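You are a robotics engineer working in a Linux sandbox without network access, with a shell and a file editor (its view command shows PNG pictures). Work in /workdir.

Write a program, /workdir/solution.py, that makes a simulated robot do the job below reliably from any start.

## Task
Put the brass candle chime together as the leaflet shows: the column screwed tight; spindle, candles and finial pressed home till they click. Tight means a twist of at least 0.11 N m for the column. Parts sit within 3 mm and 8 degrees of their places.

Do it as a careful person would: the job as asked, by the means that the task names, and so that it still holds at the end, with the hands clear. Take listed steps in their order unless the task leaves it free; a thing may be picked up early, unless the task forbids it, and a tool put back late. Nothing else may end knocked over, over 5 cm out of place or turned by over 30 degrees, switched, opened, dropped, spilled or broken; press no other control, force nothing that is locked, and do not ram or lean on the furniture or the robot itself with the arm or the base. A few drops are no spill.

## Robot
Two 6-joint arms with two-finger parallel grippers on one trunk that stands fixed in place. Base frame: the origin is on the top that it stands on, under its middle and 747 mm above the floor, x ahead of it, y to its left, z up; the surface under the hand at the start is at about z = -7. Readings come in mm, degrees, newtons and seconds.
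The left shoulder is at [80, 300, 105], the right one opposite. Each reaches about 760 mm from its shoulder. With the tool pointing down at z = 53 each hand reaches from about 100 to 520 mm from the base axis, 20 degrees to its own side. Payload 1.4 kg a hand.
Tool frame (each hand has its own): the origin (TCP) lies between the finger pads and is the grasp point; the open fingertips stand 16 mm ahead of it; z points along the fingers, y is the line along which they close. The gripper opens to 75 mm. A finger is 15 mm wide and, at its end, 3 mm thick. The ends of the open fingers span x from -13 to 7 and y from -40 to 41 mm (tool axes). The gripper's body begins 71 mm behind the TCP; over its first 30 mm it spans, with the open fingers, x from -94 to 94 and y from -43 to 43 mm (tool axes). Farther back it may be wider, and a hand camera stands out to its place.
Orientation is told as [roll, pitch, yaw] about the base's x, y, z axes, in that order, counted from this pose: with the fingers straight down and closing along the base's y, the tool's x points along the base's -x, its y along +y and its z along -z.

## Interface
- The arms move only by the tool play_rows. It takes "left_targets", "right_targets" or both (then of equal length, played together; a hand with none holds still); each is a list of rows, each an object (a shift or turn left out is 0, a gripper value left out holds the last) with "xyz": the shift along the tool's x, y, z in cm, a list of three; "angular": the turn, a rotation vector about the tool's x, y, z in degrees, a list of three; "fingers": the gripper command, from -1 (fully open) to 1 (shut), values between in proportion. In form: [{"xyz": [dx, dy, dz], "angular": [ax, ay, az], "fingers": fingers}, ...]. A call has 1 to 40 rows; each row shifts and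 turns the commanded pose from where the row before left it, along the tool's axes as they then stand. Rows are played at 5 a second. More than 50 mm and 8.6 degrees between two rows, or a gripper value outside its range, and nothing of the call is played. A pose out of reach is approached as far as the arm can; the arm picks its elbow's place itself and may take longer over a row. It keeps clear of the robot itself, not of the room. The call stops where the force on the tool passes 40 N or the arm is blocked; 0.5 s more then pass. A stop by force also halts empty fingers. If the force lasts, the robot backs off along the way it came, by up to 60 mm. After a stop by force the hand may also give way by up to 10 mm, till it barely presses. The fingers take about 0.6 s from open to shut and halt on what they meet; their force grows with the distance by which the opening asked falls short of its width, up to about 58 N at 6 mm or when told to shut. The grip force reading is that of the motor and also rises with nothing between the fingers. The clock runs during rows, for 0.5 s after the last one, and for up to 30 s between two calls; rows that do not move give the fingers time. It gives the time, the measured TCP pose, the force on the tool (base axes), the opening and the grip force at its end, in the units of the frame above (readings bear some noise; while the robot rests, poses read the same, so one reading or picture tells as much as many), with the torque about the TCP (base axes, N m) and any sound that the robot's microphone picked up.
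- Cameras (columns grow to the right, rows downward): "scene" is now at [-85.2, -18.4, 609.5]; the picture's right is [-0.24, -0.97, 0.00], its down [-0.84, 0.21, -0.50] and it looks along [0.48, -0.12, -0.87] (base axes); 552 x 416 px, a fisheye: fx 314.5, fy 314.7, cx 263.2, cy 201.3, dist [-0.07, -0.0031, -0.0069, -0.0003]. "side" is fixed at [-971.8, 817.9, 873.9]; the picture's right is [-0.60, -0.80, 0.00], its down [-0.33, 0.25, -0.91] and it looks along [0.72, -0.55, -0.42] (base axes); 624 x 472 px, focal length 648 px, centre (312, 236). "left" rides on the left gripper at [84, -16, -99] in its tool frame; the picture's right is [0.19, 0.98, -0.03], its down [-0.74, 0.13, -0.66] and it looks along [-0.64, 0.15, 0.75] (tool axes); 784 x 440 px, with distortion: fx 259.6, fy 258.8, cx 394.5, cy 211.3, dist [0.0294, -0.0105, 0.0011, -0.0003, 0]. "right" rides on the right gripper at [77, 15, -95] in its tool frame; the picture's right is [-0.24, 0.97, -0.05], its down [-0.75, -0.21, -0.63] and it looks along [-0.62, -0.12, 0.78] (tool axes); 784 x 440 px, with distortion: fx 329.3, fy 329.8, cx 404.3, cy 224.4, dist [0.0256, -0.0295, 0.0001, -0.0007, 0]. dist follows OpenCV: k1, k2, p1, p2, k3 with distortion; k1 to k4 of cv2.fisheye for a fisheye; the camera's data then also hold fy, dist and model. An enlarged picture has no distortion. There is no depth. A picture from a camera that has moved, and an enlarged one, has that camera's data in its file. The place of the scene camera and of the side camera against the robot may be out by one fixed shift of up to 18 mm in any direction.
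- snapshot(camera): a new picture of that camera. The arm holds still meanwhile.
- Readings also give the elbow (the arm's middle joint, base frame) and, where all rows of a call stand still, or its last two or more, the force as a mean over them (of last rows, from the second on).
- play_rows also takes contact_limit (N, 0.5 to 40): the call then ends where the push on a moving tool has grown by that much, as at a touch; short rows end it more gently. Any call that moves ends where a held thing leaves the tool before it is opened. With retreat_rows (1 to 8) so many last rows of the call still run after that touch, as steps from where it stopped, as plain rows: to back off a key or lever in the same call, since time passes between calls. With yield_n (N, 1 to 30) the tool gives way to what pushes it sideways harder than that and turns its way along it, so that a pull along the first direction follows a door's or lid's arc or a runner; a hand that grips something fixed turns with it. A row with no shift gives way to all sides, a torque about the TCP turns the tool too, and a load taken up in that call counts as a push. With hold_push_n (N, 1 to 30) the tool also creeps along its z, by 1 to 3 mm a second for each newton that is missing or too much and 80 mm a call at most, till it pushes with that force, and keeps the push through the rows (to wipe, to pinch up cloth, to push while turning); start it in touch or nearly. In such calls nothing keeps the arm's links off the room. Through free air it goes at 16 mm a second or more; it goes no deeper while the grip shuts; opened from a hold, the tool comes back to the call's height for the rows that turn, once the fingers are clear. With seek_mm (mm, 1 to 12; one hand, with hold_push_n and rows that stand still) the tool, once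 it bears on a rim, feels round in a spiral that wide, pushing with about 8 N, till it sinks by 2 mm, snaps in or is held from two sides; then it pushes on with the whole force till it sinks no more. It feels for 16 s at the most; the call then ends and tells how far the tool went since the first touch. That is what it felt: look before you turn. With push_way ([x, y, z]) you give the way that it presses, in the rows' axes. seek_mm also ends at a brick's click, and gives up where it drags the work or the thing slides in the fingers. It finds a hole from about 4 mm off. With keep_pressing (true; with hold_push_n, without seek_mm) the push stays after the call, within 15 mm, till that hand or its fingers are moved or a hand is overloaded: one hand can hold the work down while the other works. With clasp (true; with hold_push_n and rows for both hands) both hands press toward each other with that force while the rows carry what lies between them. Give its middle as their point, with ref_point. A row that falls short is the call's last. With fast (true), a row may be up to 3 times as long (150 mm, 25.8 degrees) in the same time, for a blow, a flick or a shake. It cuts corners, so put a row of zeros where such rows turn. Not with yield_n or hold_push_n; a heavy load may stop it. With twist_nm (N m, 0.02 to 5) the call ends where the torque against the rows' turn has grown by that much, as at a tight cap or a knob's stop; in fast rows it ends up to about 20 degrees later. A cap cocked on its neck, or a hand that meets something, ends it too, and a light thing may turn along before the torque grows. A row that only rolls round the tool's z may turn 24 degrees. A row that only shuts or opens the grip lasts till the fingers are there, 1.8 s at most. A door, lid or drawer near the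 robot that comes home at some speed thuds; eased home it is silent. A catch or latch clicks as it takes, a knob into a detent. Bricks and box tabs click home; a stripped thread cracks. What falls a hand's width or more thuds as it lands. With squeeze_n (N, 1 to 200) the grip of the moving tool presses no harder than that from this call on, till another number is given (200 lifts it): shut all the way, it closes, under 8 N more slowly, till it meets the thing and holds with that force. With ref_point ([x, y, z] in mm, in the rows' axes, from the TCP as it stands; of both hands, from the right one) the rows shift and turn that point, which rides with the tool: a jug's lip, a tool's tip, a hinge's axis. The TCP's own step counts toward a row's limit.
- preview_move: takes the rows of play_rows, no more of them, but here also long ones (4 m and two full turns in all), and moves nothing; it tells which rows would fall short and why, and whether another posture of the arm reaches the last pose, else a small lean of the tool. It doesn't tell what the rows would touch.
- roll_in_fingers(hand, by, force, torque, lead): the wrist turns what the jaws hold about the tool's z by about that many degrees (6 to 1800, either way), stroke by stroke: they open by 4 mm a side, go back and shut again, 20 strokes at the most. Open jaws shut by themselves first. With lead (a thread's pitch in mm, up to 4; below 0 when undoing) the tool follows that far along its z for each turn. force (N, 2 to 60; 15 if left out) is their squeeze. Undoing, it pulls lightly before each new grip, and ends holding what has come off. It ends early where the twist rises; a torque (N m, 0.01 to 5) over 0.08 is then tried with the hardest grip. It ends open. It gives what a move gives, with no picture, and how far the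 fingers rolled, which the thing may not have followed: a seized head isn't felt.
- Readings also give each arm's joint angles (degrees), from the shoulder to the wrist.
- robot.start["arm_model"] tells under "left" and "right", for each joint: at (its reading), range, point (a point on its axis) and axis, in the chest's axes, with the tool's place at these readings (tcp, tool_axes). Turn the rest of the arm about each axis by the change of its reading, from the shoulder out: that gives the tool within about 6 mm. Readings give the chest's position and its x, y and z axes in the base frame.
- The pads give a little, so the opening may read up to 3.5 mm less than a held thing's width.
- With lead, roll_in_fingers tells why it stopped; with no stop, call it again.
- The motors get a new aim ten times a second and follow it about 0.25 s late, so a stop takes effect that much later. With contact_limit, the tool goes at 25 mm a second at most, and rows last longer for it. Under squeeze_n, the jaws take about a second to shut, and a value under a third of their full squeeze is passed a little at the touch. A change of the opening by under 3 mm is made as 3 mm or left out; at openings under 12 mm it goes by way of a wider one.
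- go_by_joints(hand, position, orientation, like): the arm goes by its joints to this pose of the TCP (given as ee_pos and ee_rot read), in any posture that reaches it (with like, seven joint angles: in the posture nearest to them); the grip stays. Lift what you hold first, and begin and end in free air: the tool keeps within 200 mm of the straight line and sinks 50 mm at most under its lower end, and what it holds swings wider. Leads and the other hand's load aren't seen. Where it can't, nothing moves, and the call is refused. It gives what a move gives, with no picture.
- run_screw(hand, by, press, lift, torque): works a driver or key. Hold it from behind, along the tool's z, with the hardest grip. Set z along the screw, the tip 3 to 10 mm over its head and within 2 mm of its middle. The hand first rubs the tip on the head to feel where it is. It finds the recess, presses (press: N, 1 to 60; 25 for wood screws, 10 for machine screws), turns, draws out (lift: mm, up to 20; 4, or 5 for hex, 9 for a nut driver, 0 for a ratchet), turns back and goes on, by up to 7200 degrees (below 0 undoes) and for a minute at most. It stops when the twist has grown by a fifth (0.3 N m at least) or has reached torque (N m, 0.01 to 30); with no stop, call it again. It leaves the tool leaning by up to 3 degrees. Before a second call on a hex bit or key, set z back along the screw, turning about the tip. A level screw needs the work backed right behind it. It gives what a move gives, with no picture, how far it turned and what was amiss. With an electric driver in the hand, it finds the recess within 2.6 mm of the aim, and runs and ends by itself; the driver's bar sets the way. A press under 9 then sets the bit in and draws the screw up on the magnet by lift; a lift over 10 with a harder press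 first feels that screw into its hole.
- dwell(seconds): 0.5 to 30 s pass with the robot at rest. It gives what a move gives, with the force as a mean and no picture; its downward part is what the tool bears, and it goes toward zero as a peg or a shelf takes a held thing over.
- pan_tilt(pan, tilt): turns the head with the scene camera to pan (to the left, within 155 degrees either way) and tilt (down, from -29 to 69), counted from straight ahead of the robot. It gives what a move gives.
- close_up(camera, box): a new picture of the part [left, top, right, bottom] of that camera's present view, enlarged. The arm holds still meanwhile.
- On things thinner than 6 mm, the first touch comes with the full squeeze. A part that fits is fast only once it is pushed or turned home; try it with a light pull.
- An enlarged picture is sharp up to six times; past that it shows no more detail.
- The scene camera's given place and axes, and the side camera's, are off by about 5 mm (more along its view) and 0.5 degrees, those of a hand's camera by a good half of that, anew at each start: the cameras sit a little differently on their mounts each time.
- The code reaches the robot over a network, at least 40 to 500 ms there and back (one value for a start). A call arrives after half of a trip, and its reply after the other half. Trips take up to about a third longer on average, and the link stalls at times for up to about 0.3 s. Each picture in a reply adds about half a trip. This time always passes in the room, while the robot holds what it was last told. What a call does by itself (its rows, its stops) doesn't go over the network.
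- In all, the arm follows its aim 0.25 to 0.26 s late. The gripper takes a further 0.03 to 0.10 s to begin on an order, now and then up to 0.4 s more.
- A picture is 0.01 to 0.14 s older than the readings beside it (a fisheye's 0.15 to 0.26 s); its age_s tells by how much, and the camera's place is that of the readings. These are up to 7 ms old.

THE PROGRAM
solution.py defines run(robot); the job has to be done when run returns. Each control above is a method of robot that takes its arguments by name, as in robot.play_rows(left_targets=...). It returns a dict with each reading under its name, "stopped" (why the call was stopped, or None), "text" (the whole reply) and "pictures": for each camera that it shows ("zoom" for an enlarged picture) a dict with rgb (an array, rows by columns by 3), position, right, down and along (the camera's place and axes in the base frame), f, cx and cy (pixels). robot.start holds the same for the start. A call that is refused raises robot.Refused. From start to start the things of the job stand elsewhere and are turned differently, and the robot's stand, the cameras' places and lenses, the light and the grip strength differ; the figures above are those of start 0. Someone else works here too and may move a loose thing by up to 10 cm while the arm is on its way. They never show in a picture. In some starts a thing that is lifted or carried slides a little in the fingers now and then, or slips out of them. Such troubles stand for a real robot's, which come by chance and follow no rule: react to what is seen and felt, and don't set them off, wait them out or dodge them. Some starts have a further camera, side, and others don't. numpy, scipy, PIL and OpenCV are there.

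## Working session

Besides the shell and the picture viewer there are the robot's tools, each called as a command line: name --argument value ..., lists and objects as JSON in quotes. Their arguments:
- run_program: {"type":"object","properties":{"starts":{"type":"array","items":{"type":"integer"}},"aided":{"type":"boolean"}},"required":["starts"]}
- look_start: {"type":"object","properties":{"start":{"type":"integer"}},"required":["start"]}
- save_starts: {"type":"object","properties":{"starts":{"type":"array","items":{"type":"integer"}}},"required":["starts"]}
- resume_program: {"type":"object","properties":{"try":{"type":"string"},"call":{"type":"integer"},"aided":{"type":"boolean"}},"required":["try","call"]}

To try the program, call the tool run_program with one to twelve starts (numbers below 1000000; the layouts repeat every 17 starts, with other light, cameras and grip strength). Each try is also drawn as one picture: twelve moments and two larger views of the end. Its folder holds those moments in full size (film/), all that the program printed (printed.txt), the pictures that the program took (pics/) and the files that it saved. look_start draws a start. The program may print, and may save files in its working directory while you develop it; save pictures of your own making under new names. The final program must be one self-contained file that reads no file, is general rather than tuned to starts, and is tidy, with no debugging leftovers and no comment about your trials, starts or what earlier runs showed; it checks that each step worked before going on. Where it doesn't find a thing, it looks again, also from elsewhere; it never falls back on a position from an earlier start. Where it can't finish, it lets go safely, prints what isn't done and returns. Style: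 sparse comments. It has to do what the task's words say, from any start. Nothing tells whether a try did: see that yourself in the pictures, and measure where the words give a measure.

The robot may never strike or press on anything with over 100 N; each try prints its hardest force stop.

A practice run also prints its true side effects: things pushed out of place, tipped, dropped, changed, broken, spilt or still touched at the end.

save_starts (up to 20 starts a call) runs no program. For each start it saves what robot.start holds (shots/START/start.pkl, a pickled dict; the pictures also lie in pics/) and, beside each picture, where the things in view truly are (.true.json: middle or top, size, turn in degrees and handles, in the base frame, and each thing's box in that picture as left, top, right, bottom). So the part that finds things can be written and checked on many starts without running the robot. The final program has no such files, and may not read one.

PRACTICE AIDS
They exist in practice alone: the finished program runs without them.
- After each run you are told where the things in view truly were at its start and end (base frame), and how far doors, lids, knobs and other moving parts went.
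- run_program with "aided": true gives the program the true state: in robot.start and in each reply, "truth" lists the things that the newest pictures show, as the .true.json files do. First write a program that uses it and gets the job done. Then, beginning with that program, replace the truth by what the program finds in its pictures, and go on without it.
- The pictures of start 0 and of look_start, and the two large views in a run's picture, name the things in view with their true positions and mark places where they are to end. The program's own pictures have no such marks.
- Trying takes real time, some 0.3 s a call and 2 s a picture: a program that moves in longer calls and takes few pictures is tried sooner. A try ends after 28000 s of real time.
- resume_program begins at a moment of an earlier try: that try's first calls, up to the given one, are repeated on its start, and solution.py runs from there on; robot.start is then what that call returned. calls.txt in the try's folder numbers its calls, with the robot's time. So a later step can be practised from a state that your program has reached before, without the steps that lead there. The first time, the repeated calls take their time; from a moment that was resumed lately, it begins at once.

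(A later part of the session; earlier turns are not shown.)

```bash
cd /workdir && cat src/j_plan.py src/k_work.py
```

```text
from i_cell import *  # DEV


# ---------------------------------------------------------------- choosing grasps

SPINS = spin(2, np.arange(0, 360, 12))
SLANTS = [0] + [way * a for a in (12, 24, 36, 46, 54, 62, 72, 82, 90, 100, 112, 124) for way in (1, -1)]
PAD_SPOTS = [(0, 0, 5), (0, 0, 9), (0, 0, 11), (0, 0, 13), (3, 0, 13)]
HOVER, LIFT, SPARE, SNUG, HARDEST = 55, 35, 16, 9, 32
NO_PLAN = math.inf, None, None
UNSURE = 100                # the cost of a move after which a part still cannot be fitted at once


@dataclass
class Grasp:
    arm: Arm
    hold: np.ndarray        # the tool's pose in the part's frame
    part: np.ndarray        # that frame, as it stood when the grasp was chosen
    band: Band
    spare: float = SPARE    # how much wider than the part the fingers open
    slant: float = 0        # between the fingers and the part's axis
    cost: float = 0

    def tool(self, body):
        return (body.pose() if body.kind is CAROUSEL else realigned(self.part, body.pose())) @ self.hold


def present_grasp(arm):
    return Grasp(arm, inv(arm.held.local()), arm.held.pose(), Band(0, 0, arm.opening))


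def holds_for(band, slant):
    """The tool's poses at the band, from the deepest grip to one with the very corners of the pads."""
    room = band.height - band.lowest - 5.5 * abs(math.sin(slant * RAD))
    least = 15.5 - room / math.cos(slant * RAD) if abs(slant) < 50 else 0
    spots = np.unique(np.maximum(PAD_SPOTS, least * UP), axis=0)
    return np.array([raised(spin(1, 180 - slant), band.height) @ pose(p=-spot) for spot in spots])


def grasps(cell, body, T, anyhow=False):
    """For each arm, band and slant, the best way to take the body from the pose T."""
    spins = pose(T[:3, :3].T @ frame(T[:3, 2], UP)) @ (SPINS if T[2, 2] > 0.8 else spin(2, np.arange(0, 360, 4)))
    spaces = [Space(cell, arm, body, alone=True) for arm in cell.arms]
    for slant, band, space in itertools.product(SLANTS, body.kind.bands + body.kind.handles * anyhow, spaces):
        space.load, space.target, best = None, apply(T, body.shape.skin), None
        holds = (pose(p=(*band.place, 0)) @ spins @ holds_for(band, slant)[:, None]).reshape(-1, 4, 4)
        tools = T @ holds
        paths = np.stack([tools, backed(tools, 20), backed(tools, HOVER), raised(tools, LIFT)], 1)
        extra = 0.7 * (np.arange(len(holds)) // len(spins)) + 8 * abs(tools[:, 2, 1])
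        for spare in (SPARE, SNUG):
            space.opening = band.width + spare
            cost, k = space.cheapest(paths, extra + 3 * (spare == SNUG), best.cost if best else math.inf)
            if k is not None:
                best = Grasp(space.arm, holds[k], T, band, spare, slant, cost)
        if best:
            yield best


def turning_grasp(cell, body, drop):
    """The grasp from which a hand can go farthest clockwise round the standing body, and how far that is."""
    parts, found = (body.pose() @ SPINS)[::-1], []
    spaces = [Space(cell, arm, body, alone=True) for arm in cell.arms]
    for slant, band, space in itertools.product((0, 6, -6, 14, -14, 24, -24), body.kind.bands, spaces):
        space.opening, hold = band.width + SPARE, holds_for(band, slant)[0]
        q = space.arm.solve(np.stack([raised(parts @ hold, h) for h in (-drop, 2)], 1))
        fine = [space.arm.slack(pair).min() > 3 and space.clearance(pair[0], 2) > 12 for pair in q]
        for k, part in enumerate(parts):
            count = (fine[k:] + fine[:k] + [False]).index(False)
            if count > 2 and space.arm.slack(space.arm.solve(backed(part @ hold, HOVER))) > 1:
                cost = abs(slant) + 15 * space.arm.awkward(np.roll(q, -k, 0)[:count]).max() - 12 * count
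                found.append((Grasp(space.arm, hold, part, band, cost=cost), 12 * (count - 1)))
    return min(found, key=lambda pair: pair[0].cost, default=(None, 0))


def placing(space, body, local, width, goal, seat=None, bound=math.inf):
    """The cost of lowering a body held at local to the goal, and the goal turned to suit that; None if none does."""
    space.opening, space.load, space.target = width + SNUG, apply(local, body.shape.skin), None
    goals, rise = goal @ SPINS, seat.meet - seat.home + 20 if seat else LIFT
    tools = goals @ inv(local)
    extra = 8 * abs(tools[:, 2, 1])
    if seat and seat.finish == 'press':
        q = space.arm.solve(tools)
        give = torques_from(q, HARDEST, local[:3, 3]) / STIFFNESS
        extra += 12 * ramp(space.arm.slack(q - give), 2, -6) + np.nan_to_num(norm(give, axis=1)) / 15
    cost, k = space.cheapest(np.stack([tools, raised(tools, rise / 2), raised(tools, rise)], 1), extra, bound)
    return cost, None if k is None else goals[k]


def best_transfer(cell, body, T, options, goals, seat=None):
    """The cheapest of these grasps that can bring the body from T to one of the goals: cost, grasp, goal's index."""
    mates = cell.mates_of(seat) if seat else ()
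    best, spaces = NO_PLAN, {arm: Space(cell, arm, body, mates, alone=True) for arm in cell.arms}
    for grasp in options:
        start = grasp.cost + (grasp.slant / 35) ** 2
        if start - grasp.cost > best[0]:
            break
        local = inv(grasp.part @ grasp.hold) @ T
        for k, goal in enumerate(goals):
            cost, goal = placing(spaces[grasp.arm], body, local, grasp.band.width, goal, seat, best[0] - start)
            if goal is not None:
                best = start + cost, grasp, k
    return best


def to_seat(cell, body, T, seats, options=None):
    goals = [cell.base.pose() @ seat.pose() for seat in seats]
    return best_transfer(cell, body, T, options or grasps(cell, body, T), goals, seats[0])


@contextmanager
def foreseen(cell, body):
    """Pretends that the steps before the body's are done, and gives its seats."""
    saved, count = cell.belief.save(), len(cell.base.riders)
    try:
        while (seats := cell.open_seats())[0].kind is not body.kind:
            cell.attach(cell.loose(seats[0].kind)[0], seats[0], cell.base.pose() @ seats[0].pose())
        yield seats
    finally:
        while len(cell.base.riders) > count:
            cell.base.riders.pop().carrier = None
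        cell.belief.restore(saved)


def free_spots(cell, body):
    """Level places with room round them, the roomiest and nearest to the base first."""
    grid = table_grid(20, cell.table() + 20).reshape(-1, 3)
    grid = grid[(grid[:, 0] > 140) & (grid[:, 0] < 480) & (abs(grid[:, 1]) < 520)]
    things = [b.skin() for b in cell.bodies if b.known and b is not body] + [GUARDED.skin, FIXED.skin, cell.clutter]
    room = cKDTree(np.vstack(things)[:, :2]).query(grid[:, :2])[0]
    grid[:, 2] = cell.floor(grid)
    cramped = ramp(norm(abs(grid[:, :2]) - SHOULDER, axis=1), 220, 100)
    costs = 0.12 * abs(norm(grid - cell.base.middle(), axis=1) - 220) - np.minimum(room, 80) + 40 * cramped
    needed, spots = max(body.shape.cage[-1, 0] + 18, 0.8 * body.shape.radius), []
    for k in np.argsort(costs):
        if room[k] > needed and all(norm(grid[k] - p) > 70 for p in spots):
            spots.append(grid[k])
    return spots[:12]


def resting_poses(cell, body, tilt, arms):
    """Ways to put the body down at that tilt, the most promising first: on its side, with its top toward an arm."""
    rolls = [spin(1, tilt) @ spin(2, roll) @ pose(p=-body.shape.middle) for roll in (0, body.kind.period / 2)]
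    height, k = min((-apply(T, body.shape.skin)[:, 2].min(), k) for k, T in enumerate(rolls))
    height += 4 * bool(body.carrier)        # the fingers may reach a little lower than was planned
    ranked = []
    for rank, spot in enumerate(free_spots(cell, body)):
        for arm, turn in itertools.product(arms, range(-135, 181, 45)) if tilt else [(arms[0], 0)]:
            T = pose(frame(UP, arm.mount[:3, 3] - spot), spot + height * UP) @ spin(2, turn) @ rolls[k]
            ranked.append((rank + abs(turn) / 20, T))
    return [T for _, T in sorted(ranked, key=lambda pair: pair[0])[:80]]


def to_spot(cell, body, options):
    """The cost, grasp and pose for putting the body where it is easier to fit from; upright if that can be done."""
    arms, found = [arm for arm in cell.arms if any(grasp.arm is arm for grasp in options)], [NO_PLAN]
    tilts = sorted({body.kind.rocks, *body.kind.rests} - {180}, reverse=bool(body.kind.slimness > 3))
    for tilt in tilts if arms else []:
        for goal in resting_poses(cell, body, tilt, arms):
            cost, grasp, _ = best_transfer(cell, body, body.pose(), options, [goal])
            if grasp:
                settled = goal if tilt > body.kind.rocks else pose(p=(*goal[:2, 3], *cell.floor(goal[None, :3, 3])))
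                with foreseen(cell, body) as seats:
                    then = to_seat(cell, body, settled, seats)[0]
                found.append((cost + min(then, UNSURE + len(found)), grasp, goal))
            if sum(plan[0] < UNSURE for plan in found) == 4 or len(found) > 16:
                break
        if any(plan[0] < UNSURE for plan in found):
            break
    return min(found, key=lambda plan: plan[0])


def way_out(cell, body):
    """A pinch on any bit of a part that has no proper grasp, and the shift that draws it toward open space."""
    leans = [pose(), *(spin(2, turn) @ spin(1, tilt) for tilt in (18, 36) for turn in range(0, 360, 45))]
    turns, best = (np.array(leans)[:, None] @ spin(1, 180) @ SPINS).reshape(-1, 4, 4), NO_PLAN
    spaces, spots = [Space(cell, arm, body, alone=True) for arm in cell.arms], np.array(free_spots(cell, body))

    def hindrance(shift):
        room = min(spaces[0].load_clearance(body.skin() + share * shift) - 12 * share for share in (0.2, 0.4, 0.7, 1))
        return norm(spots - body.middle() - shift, axis=1).min() - 8 * room

    shifts = sorted(ring(60, 12, 16), key=hindrance)[:3]
    for space, width, share, shift in itertools.product(spaces, (12, 26, 40), (0.5, 0.2, 0.8), shifts):
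        space.opening = width + SPARE
        tools = backed(pose(p=body.point(2 * share * body.shape.middle[2])) @ turns, 13)
        paths = np.stack([tools, backed(tools, 20), backed(tools, HOVER), pose(p=shift) @ tools], 1)
        cost, k = space.cheapest(paths, 8 * abs(tools[:, 2, 1]) + 10 * abs(share - 0.5), best[0])
        if k is not None:
            best = cost, Grasp(space.arm, inv(body.pose()) @ tools[k], body.pose(), Band(0, 0, width)), shift
    return best[1:]
from j_plan import *  # DEV


# ---------------------------------------------------------------- taking things up and putting them down

def gripping(arm):
    kind = arm.held.kind
    return any(max(band.width - 6, 1) < arm.opening < band.width + 4 for band in kind.bands + kind.handles)


def sliding(shift):
    return spread((shift, 0.05, shift), (0.08 * shift ** 2, 2.5 * shift, 0.08 * shift ** 2))


def look_at_load(cell, arm):
    """Sees how the part sits in the hand; it may have slid or swung between the pads."""
    body = arm.held
    for slide in (2, 7):
        body.estimate.loosen(sliding(slide))
        if gripping(arm) and cell.sight(body, cell.look(arm.camera, body), least=0.5, widest=3):
            return
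    raise Setback(f'the {body.kind.name} was not seen in the {arm.side} hand')


def look_around(cell, arm, middle, but=None):
    """Makes sure that nothing near the middle has been moved."""
    near = [b for b in cell.bodies
            if b is not but and b.kind is not LEAFLET and norm(b.middle() - middle) < 130 + b.shape.radius]
    if not cell.check(cell.link.view(arm.camera, middle + ring(130, 0, 24), 30), near):
        raise Setback('something has been moved')


def reach_for(cell, body, grasp):
    """Brings the open fingers round the body."""
    arm = grasp.arm

    def tool(back):
        return backed(grasp.tool(body), back)

    def look(least=0.55):
        before, close = tool(0), cell.look(arm.camera, body)
        if not cell.sight(body, close, least=least, widest=3) and not body.fitted:
            wide = cell.link.view(arm.camera, body.skin(), 30)
            body.found = bool(wide and cell.identify(body, wide, body.pose()) or cell.sight(body, close, widest=1))
            if not body.found or norm(offset(tool(0), before) / spread(12, 15)) > 1:
                raise Setback(f'the {body.kind.name} is not where it was')

    cell.park(cell.other(arm))
    arm.open_to(grasp.band.width + grasp.spare)
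    cell.go(arm, arm.solve(tool(HOVER)))
    look(0.55 if body.fitted else 0.7)
    look_around(cell, arm, body.middle(), but=body)
    space = Space(cell, arm, body)
    if min(space.clearance(arm.solve(tool(back)), NIMBLE) for back in (0, 15, 30, 45)) < TIGHT / 2:
        raise Setback(f'there is too little room round the {body.kind.name}')
    arm.settle(tool(24), 2, 2)
    look()
    for within in (1.6, 1.6, 3):
        arm.ease(tool(0), 1.3)
        look()
        dev.log('grasp miss', offset(tool(0), arm.pose())[:3] @ arm.pose()[:3, :3])  # DEV
        if norm(offset(tool(0), arm.pose())[:3]) < within:
            return
    raise Setback(f'the fingers did not get round the {body.kind.name}')


def take_hold(cell, body, grasp):
    arm = grasp.arm
    reach_for(cell, body, grasp)
    arm.open_to(0)
    dev.log('closed', arm.opening, grasp.band.width, arm.force)  # DEV
    band = pose(p=(*grasp.band.place, grasp.band.height))
    local = inv(arm.pose()) @ body.pose() @ band
    local = pose(swing(local[:3, 2], local[:3, 2] * (1, 0, 1)) @ local[:3, :3], local[:3, 3] * (1, 0, 1)) @ inv(band)
    if body.fitted:
        cell.base.riders.remove(body)
    body.put(arm.pose() @ local, spread((1.2, 0.5, 1.2), (1, 3, 2)), arm)
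    arm.held = body
    if not gripping(arm):
        raise Setback(f'the fingers missed the {body.kind.name}')


def pick(cell, body, grasp):
    take_hold(cell, body, grasp)
    local = body.local()  # DEV
    grasp.arm.glide(raised(grasp.arm.pose(), LIFT), 6)
    look_at_load(cell, grasp.arm)
    dev.log('in hand', offset(body.local(), local) / spread(1, 1), grasp.arm.opening)  # DEV


def withdraw(cell, arm, body):
    """Draws the open hand off the body, backward or upward as there is room."""
    T, space = arm.pose(), Space(cell, arm, body)
    ways = [unit(share * UP - (1 - share) * T[:3, 2]) for share in (0, 0.3, 0.5, 0.7, 1)]
    paths = np.array([[shifted(T, way * far * share) for share in (0.3, 0.6, 1)]
                      for far in (HOVER, 25) for way in ways])
    best = space.cheapest(paths, 0.3 * np.arange(len(paths)))[1]
    arm.glide(backed(T, 25) if best is None else paths[best, -1], 7)


def let_go(cell, arm):
    """Lets the part's weight down, opens the hand and draws it away."""
    body, arm.held = arm.held, None
    arm.follow([arm.angles()] * 2)
    before = arm.pose()  # DEV
    space = Space(cell, arm, body)
    space.opening += SPARE
    arm.open_to(arm.opening + (SPARE if space.clearance(arm.angles(), NIMBLE) > TIGHT else SNUG))
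    dev.log('opened', offset(arm.pose(), before)[:3], arm.force)  # DEV
    withdraw(cell, arm, body)


def put_down(cell, arm, goal):
    body = arm.held
    goal = placing(Space(cell, arm), body, body.local(), arm.opening, goal)[1]
    if goal is None:
        raise Setback(f'the {body.kind.name} cannot be put down there')

    def tool(height):
        return raised(goal, height) @ inv(body.local())

    cell.go(arm, arm.solve(tool(LIFT)))
    look_at_load(cell, arm)
    look_around(cell, arm, goal[:3, 3])
    arm.settle(tool(12), 1.5, 2)
    for height in range(-3, -16, -4):
        before = body.middle()[2]
        arm.glide(tool(height), 4)
        dev.log('down', height, offset(body.pose(), goal) / spread(1, 1), arm.force)  # DEV
        if before - body.middle()[2] < 2:
            break
    cell.set_down(body, body.pose())
    let_go(cell, arm)
    body.found = bool(cell.sight(body, cell.link.view(arm.camera, body.skin(), 30)))
    dev.log('stands', body.found, dev.off(body))  # DEV


def draw_out(cell, body):
    grasp, shift = way_out(cell, body)
    if not grasp:
        body.found = False
        raise Setback(f'the {body.kind.name} cannot be got at')
    arm = grasp.arm
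    dev.log('PUT drag', body.kind.name, arm.side, shift)  # DEV
    reach_for(cell, body, grasp)
    body.found = False
    arm.open_to(0)
    arm.glide(shifted(arm.pose(), shift), 6)
    arm.glide(raised(arm.pose(), 2 - shift[2]), 4)
    arm.open_to(grasp.band.width + SPARE)
    withdraw(cell, arm, None)
```

```bash
cd /workdir && cat src/l_fit.py src/m_main.py src/dev.py
```

```text
from k_work import *  # DEV


# ---------------------------------------------------------------- fitting a part

class Fitting:
    """Brings the part that an arm holds to its seat, watched by all cameras that can see it."""

    def __init__(self, cell, arm, seat):
        self.cell, self.arm, self.body, self.seat = cell, arm, arm.held, seat
        self.mates = cell.mates_of(seat)
        self.guide = self.mates[:3][-1]
        self.cameras, self.turn, self.clicks = [arm.camera, cell.head], self.body.pose(), cell.link.clicks

    def frame(self):
        """The base's frame, as the guiding part stands on it."""
        return self.guide.pose() @ inv(self.guide.seat.pose()) if self.guide.fitted else self.guide.pose()

    def tool(self, height):
        return realigned(self.turn, self.frame() @ self.seat.pose(height)) @ inv(self.body.local())

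    def tip(self):
        """Where part and mate meet."""
        return apply(self.frame(), (*self.seat.place, self.seat.meet + self.body.kind.mouth))

    def place(self):
        """How far the part's mouth is off the mate's axis, and the part's height."""
        mouth = self.body.kind.mouth
        return apply(inv(self.frame() @ self.seat.pose(mouth)), self.body.point(mouth))

    def post_watcher(self):
        """Sets the other hand's camera across the first one's line of sight."""
        cell, arm, tip = self.cell, self.arm, self.tip()
        watcher, home = cell.other(arm), arm.solve(self.tool(self.seat.home))
        postures, ways = cell.viewpoints(watcher, tip, 170, 420, 8, 55, 20000)
        along = unit((arm.camera.pose()[:3, 3] - tip)[:2])
        costs = (4 * (unit(ways[:, :2]) @ along) ** 2 + 2 * unit(ways)[:, 2] + norm(ways, axis=1) / 120
                 + watcher.awkward(postures))
        marks = np.vstack([tip + ring(7, z, 6) for z in (-12, -3, 8, 20)])
        beside = [home, home - arm.burden(home, HARDEST * (self.seat.finish == 'press')) / STIFFNESS]
        if any(cell.go_to_best(watcher, postures, costs, beside=beside,
                               test=lambda q: cell.sees(watcher, q, marks, [self.guide, self.body]) > share)
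               for share in (0.85, 0.5)):
            self.cameras.append(watcher.camera)

    def measure(self):
        """Places part and mates by all cameras at once; the views have to agree."""
        cell, body = self.cell, self.body
        for arm in cell.arms:
            arm.shake(0.03)
        points = np.vstack([body.skin(), self.tip() + ring(22, -22, 60), self.tip() - 50 * UP])
        views = [view for camera in self.cameras if (view := cell.link.view(camera, points, 8))]
        if any([cell.sight(mate, view, widest=3) is False for view in views for mate in self.mates[:1]]):
            raise Setback('the base is not where it was')
        for mate in self.mates[1:]:
            cell.sight(mate, *views, least=0.5, widest=1)
        views = [view for view in views if (trace := cell.trace(view, body, body.pose())) and len(trace) > 35]
        if all(view.camera is not cell.head for view in views):
            self.cameras = [camera for camera in self.cameras if camera.carrier]
        for slide in (0.3, 5):
            body.estimate.loosen(sliding(slide) if body.carrier is self.arm else spread((0, 0, slide), 0))
            groups = [views, *([view] for view in views if body.fitted)]
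            if any(cell.sight(body, *group, least=0.5, widest=3) for group in groups):
                dev.log('measured', len(views), self.place(), dev.rel(body))  # DEV
                return
        raise Setback(f'the {body.kind.name} was not seen at its place')

    def approach(self):
        cell, arm, seat, body = self.cell, self.arm, self.seat, self.body
        space = Space(cell, arm, mates=self.mates, alone=True)
        self.turn = placing(space, body, body.local(), arm.opening, self.frame() @ seat.pose(), seat)[1]
        if self.turn is None:
            raise Setback(f'the {body.kind.name} cannot be fitted as it is held')
        cell.park(cell.other(arm))
        space = Space(cell, arm)
        stops = [q for q in space.above(arm.solve(self.tool(seat.meet + 20))) if space.clearance(q) > 14]
        if stops:
            cell.go(arm, min(stops, key=lambda q: abs((arm.tool_at(q) @ body.local())[2, 3] - cell.table() - 130)))
        look_around(cell, arm, cell.base.point(0))
        look_at_load(cell, arm)
        cell.go(arm, arm.solve(self.tool(seat.meet + 20)))
        self.post_watcher()
        for camera in self.cameras:
            if camera.carrier and not cell.check(cell.look(camera, cell.base), [cell.base]):
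                raise Setback('the base is not where it was')
        self.measure()

    def lower(self):
        """Lowers the part; where it lands on the rim, circles with a light push till it drops in."""
        arm, T = self.arm, self.tool(self.seat.meet - 10)
        for radius in (0, 1.5, 2.5, 3.5, 5):
            if radius:
                arm.follow(arm.solve(np.array([shifted(T, p) for p in ring(radius, 0, 12)])) + arm.trim)
            else:
                arm.glide(T, 2.5)
            dev.log('lowered', radius, self.place(), arm.force, dev.rel(self.body))  # DEV
            if self.place()[2] < self.seat.meet - 4:
                return True
        return False

    def insert(self):
        """Lines the part up just over its mate and gets it started there."""
        arm, seat = self.arm, self.seat
        for _ in range(3):
            for _ in range(3):
                arm.settle(self.tool(seat.meet + 6), 0.7, 4)
                self.measure()
                if norm(self.place()[:2]) < 0.9:
                    break
            if self.lower():
                return
            arm.glide(self.tool(seat.meet + 10), 4)
        raise Setback(f'the {self.body.kind.name} does not go in')

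    def push(self, forces):
        """Bears down with one force after another till the part clicks, and eases off."""
        q, last = self.arm.solve(self.tool(max(self.place()[2] - 1, self.seat.home))) + self.arm.trim, 0
        for force in forces:
            if self.cell.link.clicks == self.clicks:
                self.arm.follow([q] * 8, np.r_[np.linspace(last, force, 7)[1:], force, force])
                dev.log('pushed', force, self.place(), self.arm.force, dev.rel(self.body))  # DEV
                last = force
        self.arm.follow([q] * 7, np.r_[np.linspace(last, 0, 7)[1:], 0])

    def finish(self):
        cell, arm, seat, body = self.cell, self.arm, self.seat, self.body
        try:
            arm.glide(self.tool(seat.home - 4), 4)
            self.push(range(8, HARDEST + 1, 4) if seat.finish == 'press' else [2])
            dev.log('seated', self.place(), dev.rel(body))  # DEV
        finally:
            T = self.frame() @ seat.pose(max(self.place()[2] * gripping(arm), seat.home))
            cell.attach(body, seat, realigned(body.pose(), T))
            body.secure = seat.finish == 'press' and cell.link.clicks > self.clicks
            let_go(cell, arm)
        self.measure()
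        body.secure |= cell.hangs_home(body)
        if not body.secure and seat.finish != 'screw':
            raise Setback(f'the {body.kind.name} is not home yet')


def screw_tight(cell, body):
    """Turns the column clockwise, stroke by stroke, till it resists with well over the twist asked for."""
    def go_round(start, end, lower):
        part = realigned(grasp.part, cell.base.pose() @ body.seat.pose(cell.height(body) - lower))
        angles = np.linspace(start, end, int(abs(end - start) / 8.1) + 2)[1:]
        arm.follow(arm.solve(part @ spin(2, -angles) @ grasp.hold))

    def resistance(count):
        """The least of the latest twists, beyond the friction of the joints."""
        return min(twists[-count:]) - min(np.median(twists), 0.12)

    def look():
        cell.base.estimate.loosen(spread((0.7, 0.7, 0), (0, 0, 5)) * body.secure)
        body.estimate.loosen(spread((0, 0, 1), 0))
        view = cell.look(arm.camera, cell.base)
        if not cell.check(view, [cell.base]):
            raise Setback('the base is not where it was')
        cell.sight(body, view)

    grasp, sweep = turning_grasp(cell, body, cell.height(body) - body.seat.home + 3)
    if not grasp:
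        raise Setback('no hand can turn the column')
    arm, twists = grasp.arm, [0.1] * 3
    reach_for(cell, body, grasp)
    for _ in range(int(6 * 360 / sweep)):
        turn = 0
        try:
            arm.open_to(0)
            while turn < sweep and not body.secure and abs(arm.opening - grasp.band.width) < 5:
                go_round(turn, turn := min(turn + (4 if resistance(1) > 0.07 else 16), sweep), 2)
                twists.append(arm.moment[2])
                body.secure = resistance(2) > 1.5 * TIGHT_TWIST
        finally:
            arm.open_to(grasp.band.width + SPARE)
        dev.log('stroke', turn, twists[-13:], cell.height(body), dev.rel(body))  # DEV
        if body.secure or not turn:
            break
        go_round(turn, 0, 0)
        look()
    withdraw(cell, arm, body)
    look()
    dev.log('screwed', body.secure, cell.height(body), dev.rel(body))  # DEV
    body.secure &= cell.height(body) < body.seat.home + 2
    if not body.secure:
        raise Setback('the column is not tight yet')
    body.put(cell.base.pose() @ body.seat.pose(), spread(0.2, 0.2), cell.base)
from l_fit import *  # DEV


# ---------------------------------------------------------------- the job

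PATIENCE = 16               # tries for each part


def set_aside(cell, arm):
    goal = to_spot(cell, arm.held, [present_grasp(arm)])[2]
    if goal is None:
        raise Setback(f'there is no place for the {arm.held.kind.name}')
    dev.log('PUT', arm.held.kind.name, goal[:3, 3], goal[:3, 2])  # DEV
    put_down(cell, arm, goal)


def use_load(cell, arm):
    """Fits the part in the hand if it is due and suitably held, or else puts it where it is easier to take."""
    body, seats = arm.held, cell.open_seats()
    k = to_seat(cell, body, body.pose(), seats, [present_grasp(arm)])[2] if seats[0].kind is body.kind else None
    if k is None:
        return set_aside(cell, arm)
    fitting = Fitting(cell, arm, seats[k])
    fitting.approach()
    fitting.insert()
    fitting.finish()


def refit(cell, body):
    """Takes hold of a part that sits short of home and pushes it again."""
    grasp = to_seat(cell, body, body.pose(), [body.seat])[1]
    if not grasp:
        raise Setback(f'the {body.kind.name} cannot be gripped where it sits')
    take_hold(cell, body, grasp)
    Fitting(cell, grasp.arm, body.seat).finish()


def boxed_in(cell, body):
    """Whether the growing chime would leave no easy way to take this later part."""
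    if norm(body.middle() - cell.base.middle()) > 260:
        return False
    with foreseen(cell, body):
        later = next((grasp.cost for grasp in grasps(cell, body, body.pose()) if grasp.cost < 8), math.inf)
    return later > 8 and any(grasp.cost < 6 for grasp in grasps(cell, body, body.pose(), anyhow=True))


def next_pick(cell):
    """The part to take up next and the grasp for it: to fit it, to put it better, or to get it out of the way."""
    def moving(part):
        return *to_spot(cell, part, list(grasps(cell, part, part.pose(), anyhow=True))), part

    seats = cell.open_seats()
    due, plans = cell.loose(seats[0].kind), []
    others = [b for b in cell.bodies if b.known and not (b.fitted or b.kind.flat or b in due)]
    for body in others:
        if boxed_in(cell, body) and (plan := moving(body))[0] < UNSURE:
            return body, plan[1]
    for body in due:
        if all(plan[0] > 4 for plan in plans):
            plans.append((*to_seat(cell, body, body.pose(), seats), body))
    for body in due:
        if all(plan[0] > 20 for plan in plans):
            plans.append(moving(body))
    for body in sorted(others, key=lambda b: norm(b.middle() - due[0].middle())):
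        if not any(plan[1] for plan in plans) and norm(body.middle() - due[0].middle()) < 70 + body.shape.radius:
            plans.append(moving(body))
    _, grasp, _, body = min(plans, key=lambda plan: plan[0])
    dev.S['cost'] = min(plan[0] for plan in plans)  # DEV
    return body, grasp


def advance(cell):
    """Does the next thing that the state of the job calls for."""
    if not all(arm.calibrated for arm in cell.arms):
        if not cell.base.known:
            cell.find_missing(cell.panorama())
        return cell.calibrate(next(arm for arm in cell.arms if not arm.calibrated))
    for body in cell.base.riders:
        if not body.secure:
            if not cell.base.known:
                cell.survey(cell.base)
            return (screw_tight if body.seat.finish == 'screw' else refit)(cell, body)
    cell.survey(cell.base, *cell.loose(cell.open_seats()[0].kind))
    if not all(body.secure for body in cell.base.riders):
        return None
    dev.checkpoint(cell, 'next ' + cell.open_seats()[0].kind.name)  # DEV
    arm = next((arm for arm in cell.arms if arm.held), None)
    if arm:
        look_at_load(cell, arm)
    else:
        body, grasp = next_pick(cell)
        if not grasp:
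            return draw_out(cell, body)
        dev.log('PLAN', body.kind.name, dev.S.pop('cost', -1), grasp.arm.side, grasp.slant, grasp.band.width, grasp.spare, grasp.cost, dev.off(body))  # DEV
        pick(cell, body, grasp)
    return use_load(cell, arm or grasp.arm)


def recover(cell):
    """Gets the hands clear after a setback and notes what has slipped out of them."""
    for arm in cell.arms:
        body = arm.held
        if body and not gripping(arm):
            body.put(body.pose(), spread(30, 30))
            arm.held, body.found = None, False
        if not arm.held and arm.closed:
            arm.open_to(arm.opening + SPARE)
        if Space(cell, arm).clearance(arm.angles()) < 10:
            if arm.held:
                arm.glide(raised(arm.pose(), 20), 5)
            else:
                withdraw(cell, arm, None)


def leave(cell):
    """Gets the hands empty and away, and takes a last look at the chime."""
    for arm in sorted(cell.arms, key=lambda arm: bool(arm.held)):
        if arm.held:
            set_aside(cell, arm)
        cell.park(arm)
    view = cell.base.known and cell.look(cell.head, cell.base, *cell.base.riders)
    for body in cell.base.riders:
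        body.estimate.loosen(spread(0, (0, 0, body.kind.period / 3)))
        if cell.sight(body, view, least=0.35, widest=1) is False:
            print(f'The {body.kind.name} was not seen in its place at the end.')


def attempt(cell, *steps):
    """Takes the steps in turn; False if one fails. The postures in which it did are shunned for a while."""
    try:
        for step in steps:
            step(cell)
    except (Setback, ValueError, LookupError) as setback:
        print('Setback:', setback)
        dev.setback(setback)  # DEV
        for arm in cell.arms:
            arm.failed += [arm.angles()] * (not arm.is_parked())
        return False
    return True


def undone(cell):
    done = [b.seat for b in cell.base.riders if b.secure]
    return [seat.kind.name for seats in STEPS for seat in seats if seat not in done]


def work(cell):
    tries, fine = 0, True
    while (left := undone(cell)) and tries < PATIENCE:
        tries, fine = tries + 1, attempt(cell, advance) if fine else attempt(cell, recover, advance)
        if undone(cell) != left:
            tries = 0
            for arm in cell.arms:
                arm.failed.clear()
    if not any(attempt(cell, recover, leave) for _ in range(4)):
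        print('The hands are not clear.')
    print('Not fitted: ' + ', '.join(left) if left else 'The chime is put together.')


def run(robot):
    cell = Cell(robot)
    cell.rise()
    work(cell)
"""Development aids; never part of the final program."""
import os,pickle,time,copy,resource
import numpy as np, cv2
cv2.setNumThreads(1)
np.set_printoptions(precision=2,suppress=True,linewidth=200)
S=dict(n=0,k=0,t0=time.time(),truth={},sim=0,out='.',echo=False,views=[],all=[])
def fmt(x):
    if isinstance(x,(float,np.floating)): return '%.2f'%x
    if isinstance(x,(list,tuple)): return '['+' '.join(fmt(y) for y in x)+']'
    return str(x)
def log(*a):
    s='%d|%d|%d '%(S['n'],time.time()-S['t0'],time.process_time())+' '.join(fmt(x) for x in a)
    if S['echo']: print(s)
    else: open(S['out']+'/log.txt','a').write(s+'\n')
def draw(traces):
    ims={}
    for t in traces:
        im=ims.setdefault(id(t.view),np.ascontiguousarray(t.view.rgb[...,::-1]))
        uv=t.pixels(t.body.pose())[0]
        for a,h in zip(uv,getattr(t,'hits',np.ones(len(uv)))): cv2.circle(im,tuple((a*16).clip(-1e6,1e6).astype(int)),14,(0,255,0) if h else (255,0,255),-1,16,4)
    return list(ims.values())
def off(body):
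    """believed middle minus the nearest true one"""
    T=[t for t in S['all'] if t['name'].endswith(body.kind.name)]
    if not T: return '?'
    t=min(T,key=lambda t:np.linalg.norm(body.middle()-t['centre']))
    return 'off %s tilt %.0f/%d'%((body.middle()-t['centre']).round(1),np.degrees(np.arccos(np.clip(body.axis()[2],-1,1))),t['tilt'])
def note(truth):
    if not truth: return
    S['truth']=truth; keep=[]
    for t in S['all']:
        same=[u for u in truth if u['name']==t['name']]
        most={'chime candle':4,'bell':2}.get(t['name'],1)
        if len(same)+sum(u['name']==t['name'] for u in keep)<most and all(np.linalg.norm(np.subtract(u['centre'],t['centre']))>5 for u in same): keep.append(t)
    S['all']=list(truth)+keep
def show(traces,tag,*more):
  for t in traces:
    S['k']+=1; wide=t.scale*t.body.shape.radius<70 or t.view.size[0]>800
    if wide and tag=='sight' and t.support>.55 and len(traces)==1: return
    log(' ',tag,'#%d'%S['k'],'%s/%s:%.2f(%d,%.2f)'%(t.view.camera.name[0],t.body.kind.name[:4]+t.body.kind.name[7:8],t.support,len(t),t.share),*[m.round(1) if isinstance(m,np.ndarray) else m for m in more*(t is traces[-1])])
    os.makedirs(S['out']+'/dbg',exist_ok=True)
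    if S.get('cell') and t.support>.5 and t.view.camera.carrier and t.body.kind.name in ('candle','carousel','fan wheel','finial','spindle') and os.path.exists('/workdir/v/DUMP'): dump(t)
    cv2.imwrite(S['out']+'/dbg/%04d.jpg'%S['k'],draw([t])[0],[1,85])
class Tap:
    """Counts calls and records replies."""
    def __init__(s,robot):
        s.start=robot.start; s.Refused=robot.Refused; s._r=robot; note(robot.start.get('truth'))
        s._f=open('replies.pkl','wb'); s._rec('start',{},robot.start)
    def _rec(s,name,k,r):
        r=dict(r)
        if 'pictures' in r: r['pictures']={c:dict(p,rgb=p['rgb'].shape) for c,p in r['pictures'].items()}
        pickle.dump((S['n'],name,k,r),s._f); s._f.flush()
    def __getattr__(s,name):
        if name.startswith('_'): raise AttributeError(name)
        def f(**k):
            S['n']+=1
            if S['n']>1500 or os.path.exists('/workdir/v/STOP'): raise SystemError('dev limit')
            try: r=getattr(s._r,name)(**k)
            except s.Refused as e: log('REFUSED',name,e); s._rec(name,k,{'refused':str(e)}); raise
            s._rec(name,k,r)
            note(r.get('truth'))
            odd=[l for l in r['text'].split('\n') if not l.startswith(('left_','right_','time_s','chest','head pan','taken')) and 'joints allow' not in l and 'of its own' not in l]
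            if odd or r['stopped']: log('  >>',name,r['stopped'],odd)
            return r
        return f
def checkpoint(c,tag):
    S['cell']=c
    who=lambda x:None if x is None else (c.arms+c.bodies).index(x)
    import c_parts; seats=sum(c_parts.STEPS,[])
    pickle.dump(dict(saved=c.belief.save(),found=[b.found for b in c.bodies],perched=[b.perched for b in c.bodies],secure=[b.secure for b in c.bodies],carrier=[who(b.carrier) for b in c.bodies],seat=[b.seat and seats.index(b.seat) for b in c.bodies],riders=[who(b) for b in c.base.riders],
      clutter=c.clutter,arms=[(a.aim,a.trim,who(a.held),a.calibrated) for a in c.arms],reading={k:v for k,v in c.link.reading.items() if k!='pictures'},all=S['all'],first=S.get('first',os.getcwd())),open('ck%d.pkl'%S['n'],'wb'))
    log('CHECKPOINT',tag)
def resume(Cell,run,n,robot=None):
    import sys,c_parts; sys.path.insert(0,'/workdir/tools'); import rec
    W=pickle.load(open('/workdir/runs/%s/ck%d.pkl'%(run,n),'rb')); c=Cell(rec.Replay(W['first'],False)); who=lambda i:None if i is None else (c.arms+c.bodies)[i]; seats=sum(c_parts.STEPS,[])
    c.link.reading=W['reading']
    for a,(aim,trim,held,cal) in zip(c.arms,W['arms']): a.read(); a.aim,a.trim,a.held,a.calibrated=aim,trim,who(held),cal
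    c.belief.restore(W['saved']); c.clutter=W['clutter']; c.base.riders=[who(i) for i in W['riders']]
    for b,f,k,s in zip(c.bodies,W['found'],W['carrier'],W['seat']): b.found,b.carrier,b.seat=f,who(k),None if s is None else seats[s]
    for b,s in zip(c.bodies,W.get('secure',())): b.secure=s
    S.update(n=n,all=W['all'],first=W['first'])
    for b,s in zip(c.bodies,W.get('perched',())): b.perched=s
    if robot:
        c.link.robot=Tap(robot); c.link.reading=robot.start
        if robot.start['time_s']>W['reading']['time_s']+3:
            for a in c.arms: a.read(); a.aim,a.adrift,a.closed=a.reported,True,bool(a.held)
    return c
def mem(): return resource.getrusage(resource.RUSAGE_SELF).ru_maxrss//1024
def rel(body):
    """true middle of the nearest thing of that kind against the base's axis and foot"""
    T=[t for t in S['all'] if t['name'].endswith(body.kind.name)]; B=[t for t in S['all'] if t['name']=='chime base']
    if not T or not B: return '?'
    t=min(T,key=lambda t:np.linalg.norm(body.middle()-t['centre'])); b=B[0]
    return 'true r%.0f h%.0f y%.0f t%d'%(np.linalg.norm(np.subtract(t['centre'],b['centre'])[:2]),t['foot_top_z'][0]-b['foot_top_z'][0],t['yaw'],t['tilt'])
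def dump(t):
    from e_belief import inv,apply,unhidden
    C=inv(t.view.camera.pose()); b=t.body; hid=~unhidden(apply(C@b.pose(),b.shape.skin),np.zeros(3),[(s,C@T) for s,T in S['cell'].solids([b])])
    pickle.dump(dict(M=C@b.pose(),f=t.view.f,centre=t.view.centre,png=cv2.imencode('.png',t.view.rgb)[1],hidden=b.shape.skin[hid],shown=b.shape.skin[~hid],held=b.carrier is t.view.camera.carrier),open('/workdir/v/sights/%s_%s_%04d.pkl'%(b.kind.name.replace(' ',''),os.path.basename(os.getcwd()),S['k']),'wb'))

def setback(e):
    import traceback
    log('SETBACK',e)
    S['lost']=S.get('lost',0)+('not found' in str(e) or 'cannot be got' in str(e))
    if S['lost']>S.get('most',99): raise SystemError('dev: given up')
    if type(e).__name__!='Setback': log('BUG',traceback.format_exc()); print(traceback.format_exc()[-600:])

def clumsy(M,names):
    """practice of the recovery: lets each of these parts fall once"""
    names=list(names); use=M.use_load
    def f(cell,arm):
        b=arm.held
        if b.kind.name not in names: return use(cell,arm)
        names.remove(b.kind.name); sp=M.Space(cell,arm); rng=cell.rng
        for _ in range(3000):
            q=arm.angles()+rng.normal(0,1,6)*(15,15,15,30,30,30); T=arm.tool_at(q)@b.local(); p=M.apply(T,b.shape.middle)
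            if 50<p[2]<110 and 170<p[0]<440 and M.norm(p-b.middle())<200 and (T[2,2]<.3 or b.kind.name!='bell') and (T[2,2]>.9 or b.kind.name not in('fan wheel','carousel')) and sp.clearance(q)>14: cell.go(arm,q); break
        arm.open_to(45); log('THUD dropped',b.kind.name,b.middle()); raise M.Setback('dropped')
    M.use_load=f

def butter(M,names,seed=0):
    """practice of the recovery: lets each of these parts fall once over the chime"""
    names=list(names); low=M.Fitting.insert; rng=np.random.default_rng(seed)
    def f(s):
        b=s.body
        if b.kind.name not in names: return low(s)
        names.remove(b.kind.name)
        s.cell.go(s.arm,s.arm.solve(M.shifted(s.tool(s.seat.meet+rng.uniform(12,35)),rng.normal(0,2.5,3)*(1,1,0))))
        s.arm.open_to(s.arm.opening+12); log('THUD dropped',b.kind.name,b.middle()); raise M.Setback('dropped')
    M.Fitting.insert=f
def scene(c,views,body,spot):
    if S.get('offline'): return
    checkpoint(c,'scene'); os.makedirs('/workdir/v/scenes',exist_ok=True); run=os.path.basename(os.getcwd())
    pickle.dump(dict(run=run,n=S['n'],body=c.bodies.index(body),spot=spot,views=[(v.camera.name,cv2.imencode('.png',v.rgb)[1],v.f,v.centre) for v in views],reported=[a.reported for a in c.arms]),open('/workdir/v/scenes/%s_%04d_%s.pkl'%(run,S['n'],body.kind.name[:3]),'wb'))
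```

```bash
cd /workdir; ls runs | tail -20; ls tools exp v; cat tools/dev_sol.sh tools/st.sh tools/at.sh; cat solution.py; df -h /workdir | tail -1
```

```text
039_start11
039_start14
039_start5
039_start7
039_start9
040_start10
041_start34
041_start35
041_start42
042_start34
043_start34
044_start36
044_start39
044_start41
044_start43
044_start44
044_start46
044_start47
044_start49
045_start49
exp:
__pycache__
car.pkl
dump.py
fit2.py
fitk.py
fitshape.py
fr.py
fs2.py
grip.py
half.py
kin0.py
meas.py
ref2.py
refine.py
sfm.py
show.py
sights.py
slips.py
t_batch.py
t_board.py
t_cal.py
t_col.py
t_diag.py
t_diag2.py
t_err.py
t_find.py
t_fric.py
t_guard.py
t_guard2.py
t_ident.py
t_kin.py
t_lag.py
t_leaf.py
t_plan.py
t_probe.py
t_rand.py
util.py

tools:
__pycache__
at.sh
build.py
dev_sol.sh
ed.py
lg.sh
mont.py
plans.sh
rand.sh
rec.py
st.sh
summ.py
world.py

v:
a.png
b.png
b1.png
b2.png
b3.png
c.png
fallback_041.py
m.jpg
m.png
scenes
sights
src_044
#!/bin/bash
# dev_sol.sh [run call] : writes a dev solution.py (full run or resume)
if [ -z "$1" ]; then body="m_main.run(dev.Tap(robot))"; else body="m_main.work(dev.resume(m_main.Cell,'$1',$2,robot))"; fi
cat > /workdir/solution.py <<EOT
import sys; sys.path.insert(0,'/workdir/src')
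import m_main,dev
def run(robot):
    $body
EOT
#!/bin/bash
# st.sh RUN : one line of events per try
for d in /workdir/runs/$1*; do echo -n "$(basename $d): "; grep "PLAN\|SETBACK\|PUT\|thud\|REFUSED" $d/log.txt | sed 's/|[0-9]*|[0-9]*//' | awk '{ if ($2=="PLAN") { sub(/fan wheel/,"fan"); printf "%s:%s(%.0f %s%s) ", $1,substr($3,1,3),$4,substr($5,1,1),$6 } else if ($2=="SETBACK") { $2=""; gsub(/ the /," "); printf "[%s] ", substr($0,1,60) } else if ($2=="PUT") printf "%s:PUT-%s ",$1,$3; else printf "%s:THUD ",$1 }'; tail -1 $d/log.txt | cut -d' ' -f1; done
#!/bin/bash
# at.sh runpattern from to [width] : log between calls
f=$(ls -d /workdir/runs/*$1 | tail -1)/log.txt
awk -F'|' -v a=$2 -v b=$3 '$1+0>=a && $1+0<=b' $f | sed 's/  */ /g; s/\[ /[/g; s/ \]/]/g; s/|[0-9]*|[0-9]*//' | cut -c1-${4:-150}
import sys; sys.path.insert(0,'/workdir/src')
import m_main,dev
def run(robot):
    c=dev.resume(m_main.Cell,'044_start49',72,robot)
    m_main.attempt(c,m_main.recover,m_main.advance)
/dev/vda        252G  8.8G   73G  11% /
```

```bash
cd /workdir && cat tools/build.py tools/ed.py tools/plans.sh tools/rand.sh; cat exp/t_plan.py | head -80
```

```text
"""build.py [out] : join src into one file, check for undefined and unused names"""
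import glob,re,sys,ast,builtins,symtable,collections
out=sys.argv[1] if len(sys.argv)>1 else '/tmp/built.py'
text='\n'.join(''.join(l for l in open(f) if not l.rstrip().endswith('# DEV')) for f in sorted(glob.glob('/workdir/src/?_*.py')))
text=re.sub(r'\n{4,}','\n\n\n',text); open(out,'w').write(text)
g={}; exec(compile(text,out,'exec'),g)
def walk(t):
    for s in t.get_symbols():
        if t.get_name()!='top' and s.is_global() and s.is_referenced() and s.get_name() not in g and not hasattr(builtins,s.get_name()): print('UNDEFINED',s.get_name(),'in',t.get_name())
    for c in t.get_children(): walk(c)
walk(symtable.symtable(text,out,'exec'))
if '-u' in sys.argv:
    W=collections.Counter(re.findall(r'[A-Za-z_]\w*',text))
    for n in ast.walk(ast.parse(text)):
        name=getattr(n,'name',None) or (isinstance(getattr(n,'ctx',0),ast.Store) and (getattr(n,'id',None) or getattr(n,'attr',None))) or getattr(n,'arg',None)*isinstance(n,ast.arg) if not isinstance(n,ast.keyword) and (hasattr(n,'name') or hasattr(n,'arg') or isinstance(getattr(n,'ctx',0),ast.Store) and not isinstance(n,(ast.Tuple,ast.Subscript,ast.Starred,ast.List))) else None
        if name and W[name]==1: print('unused',name)
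    for i,l in enumerate(text.split('\n')):
        if len(l)>120: print('long',i+1,l.strip()[:60])
print(len(text.split('\n')),'lines')
def sub(f,a,b,n=1):
    f='/workdir/src/'+f if '/' not in f else f
    s=open(f).read(); assert s.count(a)>=1,('missing',f,a); assert n==0 or s.count(a)==n,('count',s.count(a),f,a); open(f,'w').write(s.replace(a,b))
def redef(f,name,text):
    """replace def/class `name` (as the header begins, e.g. 'def fit(') by text"""
    f='/workdir/src/'+f if '/' not in f else f
    L=open(f).read().split('\n'); I=[i for i,l in enumerate(L) if l.strip().startswith(name)]; assert len(I)==1,(name,I)
    i=I[0]; ind=len(L[i])-len(L[i].lstrip()); j=i+1
    while j<len(L) and (not L[j].strip() or len(L[j])-len(L[j].lstrip())>ind): j+=1
    while not L[j-1].strip(): j-=1
    if not text.strip():
        while j<len(L) and not L[j].strip(): j+=1
        L[i:j]=[]
    else: L[i:j]=text.strip('\n').split('\n')
    open(f,'w').write('\n'.join(L))
cd /workdir/exp; python3 t_plan.py 0 2 4 6 8 10 12 14 16 > /tmp/a.txt 2>&1 & python3 t_plan.py 1 3 5 7 9 11 13 15 > /tmp/b.txt 2>&1; wait; sort -n /tmp/a.txt /tmp/b.txt
cd /workdir/exp; A=""; B=""; i=0; for s in "$@"; do if ((i++%2)); then A="$A $s"; else B="$B $s"; fi; done
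timeout 570 python3 t_rand.py $A > /tmp/a.txt 2>&1 & timeout 570 python3 t_rand.py $B > /tmp/b.txt 2>&1; wait; sort -n /tmp/a.txt /tmp/b.txt | sed 's/  */ /g; s/\[ /[/g' | cut -c1-250 | awk 'NF>1'; cat /tmp/a.txt /tmp/b.txt | wc -l
import sys; sys.path[:0]=['/workdir/src','/workdir/tools']
from m_main import *; import m_main,rec,pickle,glob,time,json,re
dev.S['out']='/tmp'
RUNS={4:'034_start21',8:'034_start25',13:'034_start30',16:'034_start33',15:'036_start15'}
def truth(layout):
    T={}
    for f in sorted(glob.glob(f'/workdir/shots/{layout}/pics/*.true.json')):
        for t in json.load(open(f))['things']: T[(t['name'],tuple(t.get('centre',[0])))]=t
    return list(T.values())
def world(layout):
    """things as surveyed in a run of that layout, moved to their true middles"""
    run=RUNS.get(layout,'035_start%d'%layout)
    c=dev.resume(Cell,run,min(int(re.findall(r'ck(\d+)',f)[0]) for f in glob.glob(f'/workdir/runs/{run}/ck*.pkl')))
    T=truth(layout); T+=[t for t in dev.S['all'] if all(u['name']!=t['name'] for u in T)]; d=0
    for b in c.bodies[::-1]:
        if b.kind is LEAFLET: b.put(shifted(b.pose(),d*(layout in (2,14))),spread(1,1)); continue
        t=min((t for t in T if t['name'].endswith(b.kind.name)),key=lambda t:norm(b.middle()-t['centre'])); T.remove(t); p=np.array(t['centre']); R=b.pose()[:3,:3]
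        if b.kind is CANDLE: p=p+2.9*UP
        if b.kind.colour=='wood': p[2]=t['foot_top_z'][0]+b.shape.middle[2]
        if b.kind is SPINDLE: R=np.eye(3)
        if b.kind is CAROUSEL and layout==12:
            import t_ident; c2,L=t_ident.load(run); b2=c2.all(CAROUSEL)[0]; dev.S['echo']=False; c2.identify(b2,t_ident.view_of(c2,L,57),pose()); R=b2.pose()[:3,:3]
        if b.kind is PARTS_BOARD: d=(p-b.middle())*(1,1,0)
        b.put(pose(R,p)@pose(p=-b.shape.middle),spread(1,1)); b.found=True
    c.clutter=np.vstack([c.clutter]+[b.point(0)+HOLDER.skin for b in c.all(SPINDLE)+c.all(CANDLE)])
    return c
def fix(c,b,seat): b.put(c.base.pose()@seat.pose(),spread(.1,.1),c.base); b.seat=seat; b.secure=True; c.base.riders.append(b)
def simulate(c,show=7):
    out=[]
    while seats:=c.open_seats():
        t0=time.process_time(); s=''; cost=99
        for _ in range(4):
            b,g=next_pick(c)
            if not g:
                g,sh=way_out(c,b)
                if not g: s+=b.kind.name[:3]+' NONE%s%s'%(b.middle().round(),b.axis().round(1)); break
                s+='DRAG%s%s '%(b.middle().round(),sh.round()); b.put(shifted(b.pose(),sh*(1,1,0)),spread(1,1)); continue
            s+='%s %s%d%s'%(b.kind.name[:3],g.arm.side[0],g.slant,'s'*(g.spare<16)); cost=dev.S.pop('cost',-1); g.cost=g.slant=0
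            if b.kind is seats[0].kind and (k:=to_seat(c,b,b.pose(),seats,[g])[2]) is not None: s+='(%.0f)'%cost; fix(c,b,seats[k]); break
            goal=to_spot(c,b,[g])[2]
            s+='>%s%s '%('stand' if goal[2,2]>.9 else 'rock' if goal[2,2]>.7 else 'LAY',goal[:2,3].astype(int)); b.put(goal if goal[2,2]<.7 else pose(p=(*goal[:2,3],*c.floor(goal[None,:3,3]))),spread(1,1))
        else: s+='LOOP'
        if seats==c.open_seats(): cost=99; fix(c,c.loose(seats[0].kind)[0],seats[0])
        dt=time.process_time()-t0
        if cost>show or '>' in s and show<50: out.append(s+' %.0fs'%dt*int(dt>12))
    return '; '.join(out)
if __name__=='__main__':
  for L in map(int,sys.argv[1:]): print(L,simulate(world(L)),flush=True)
```

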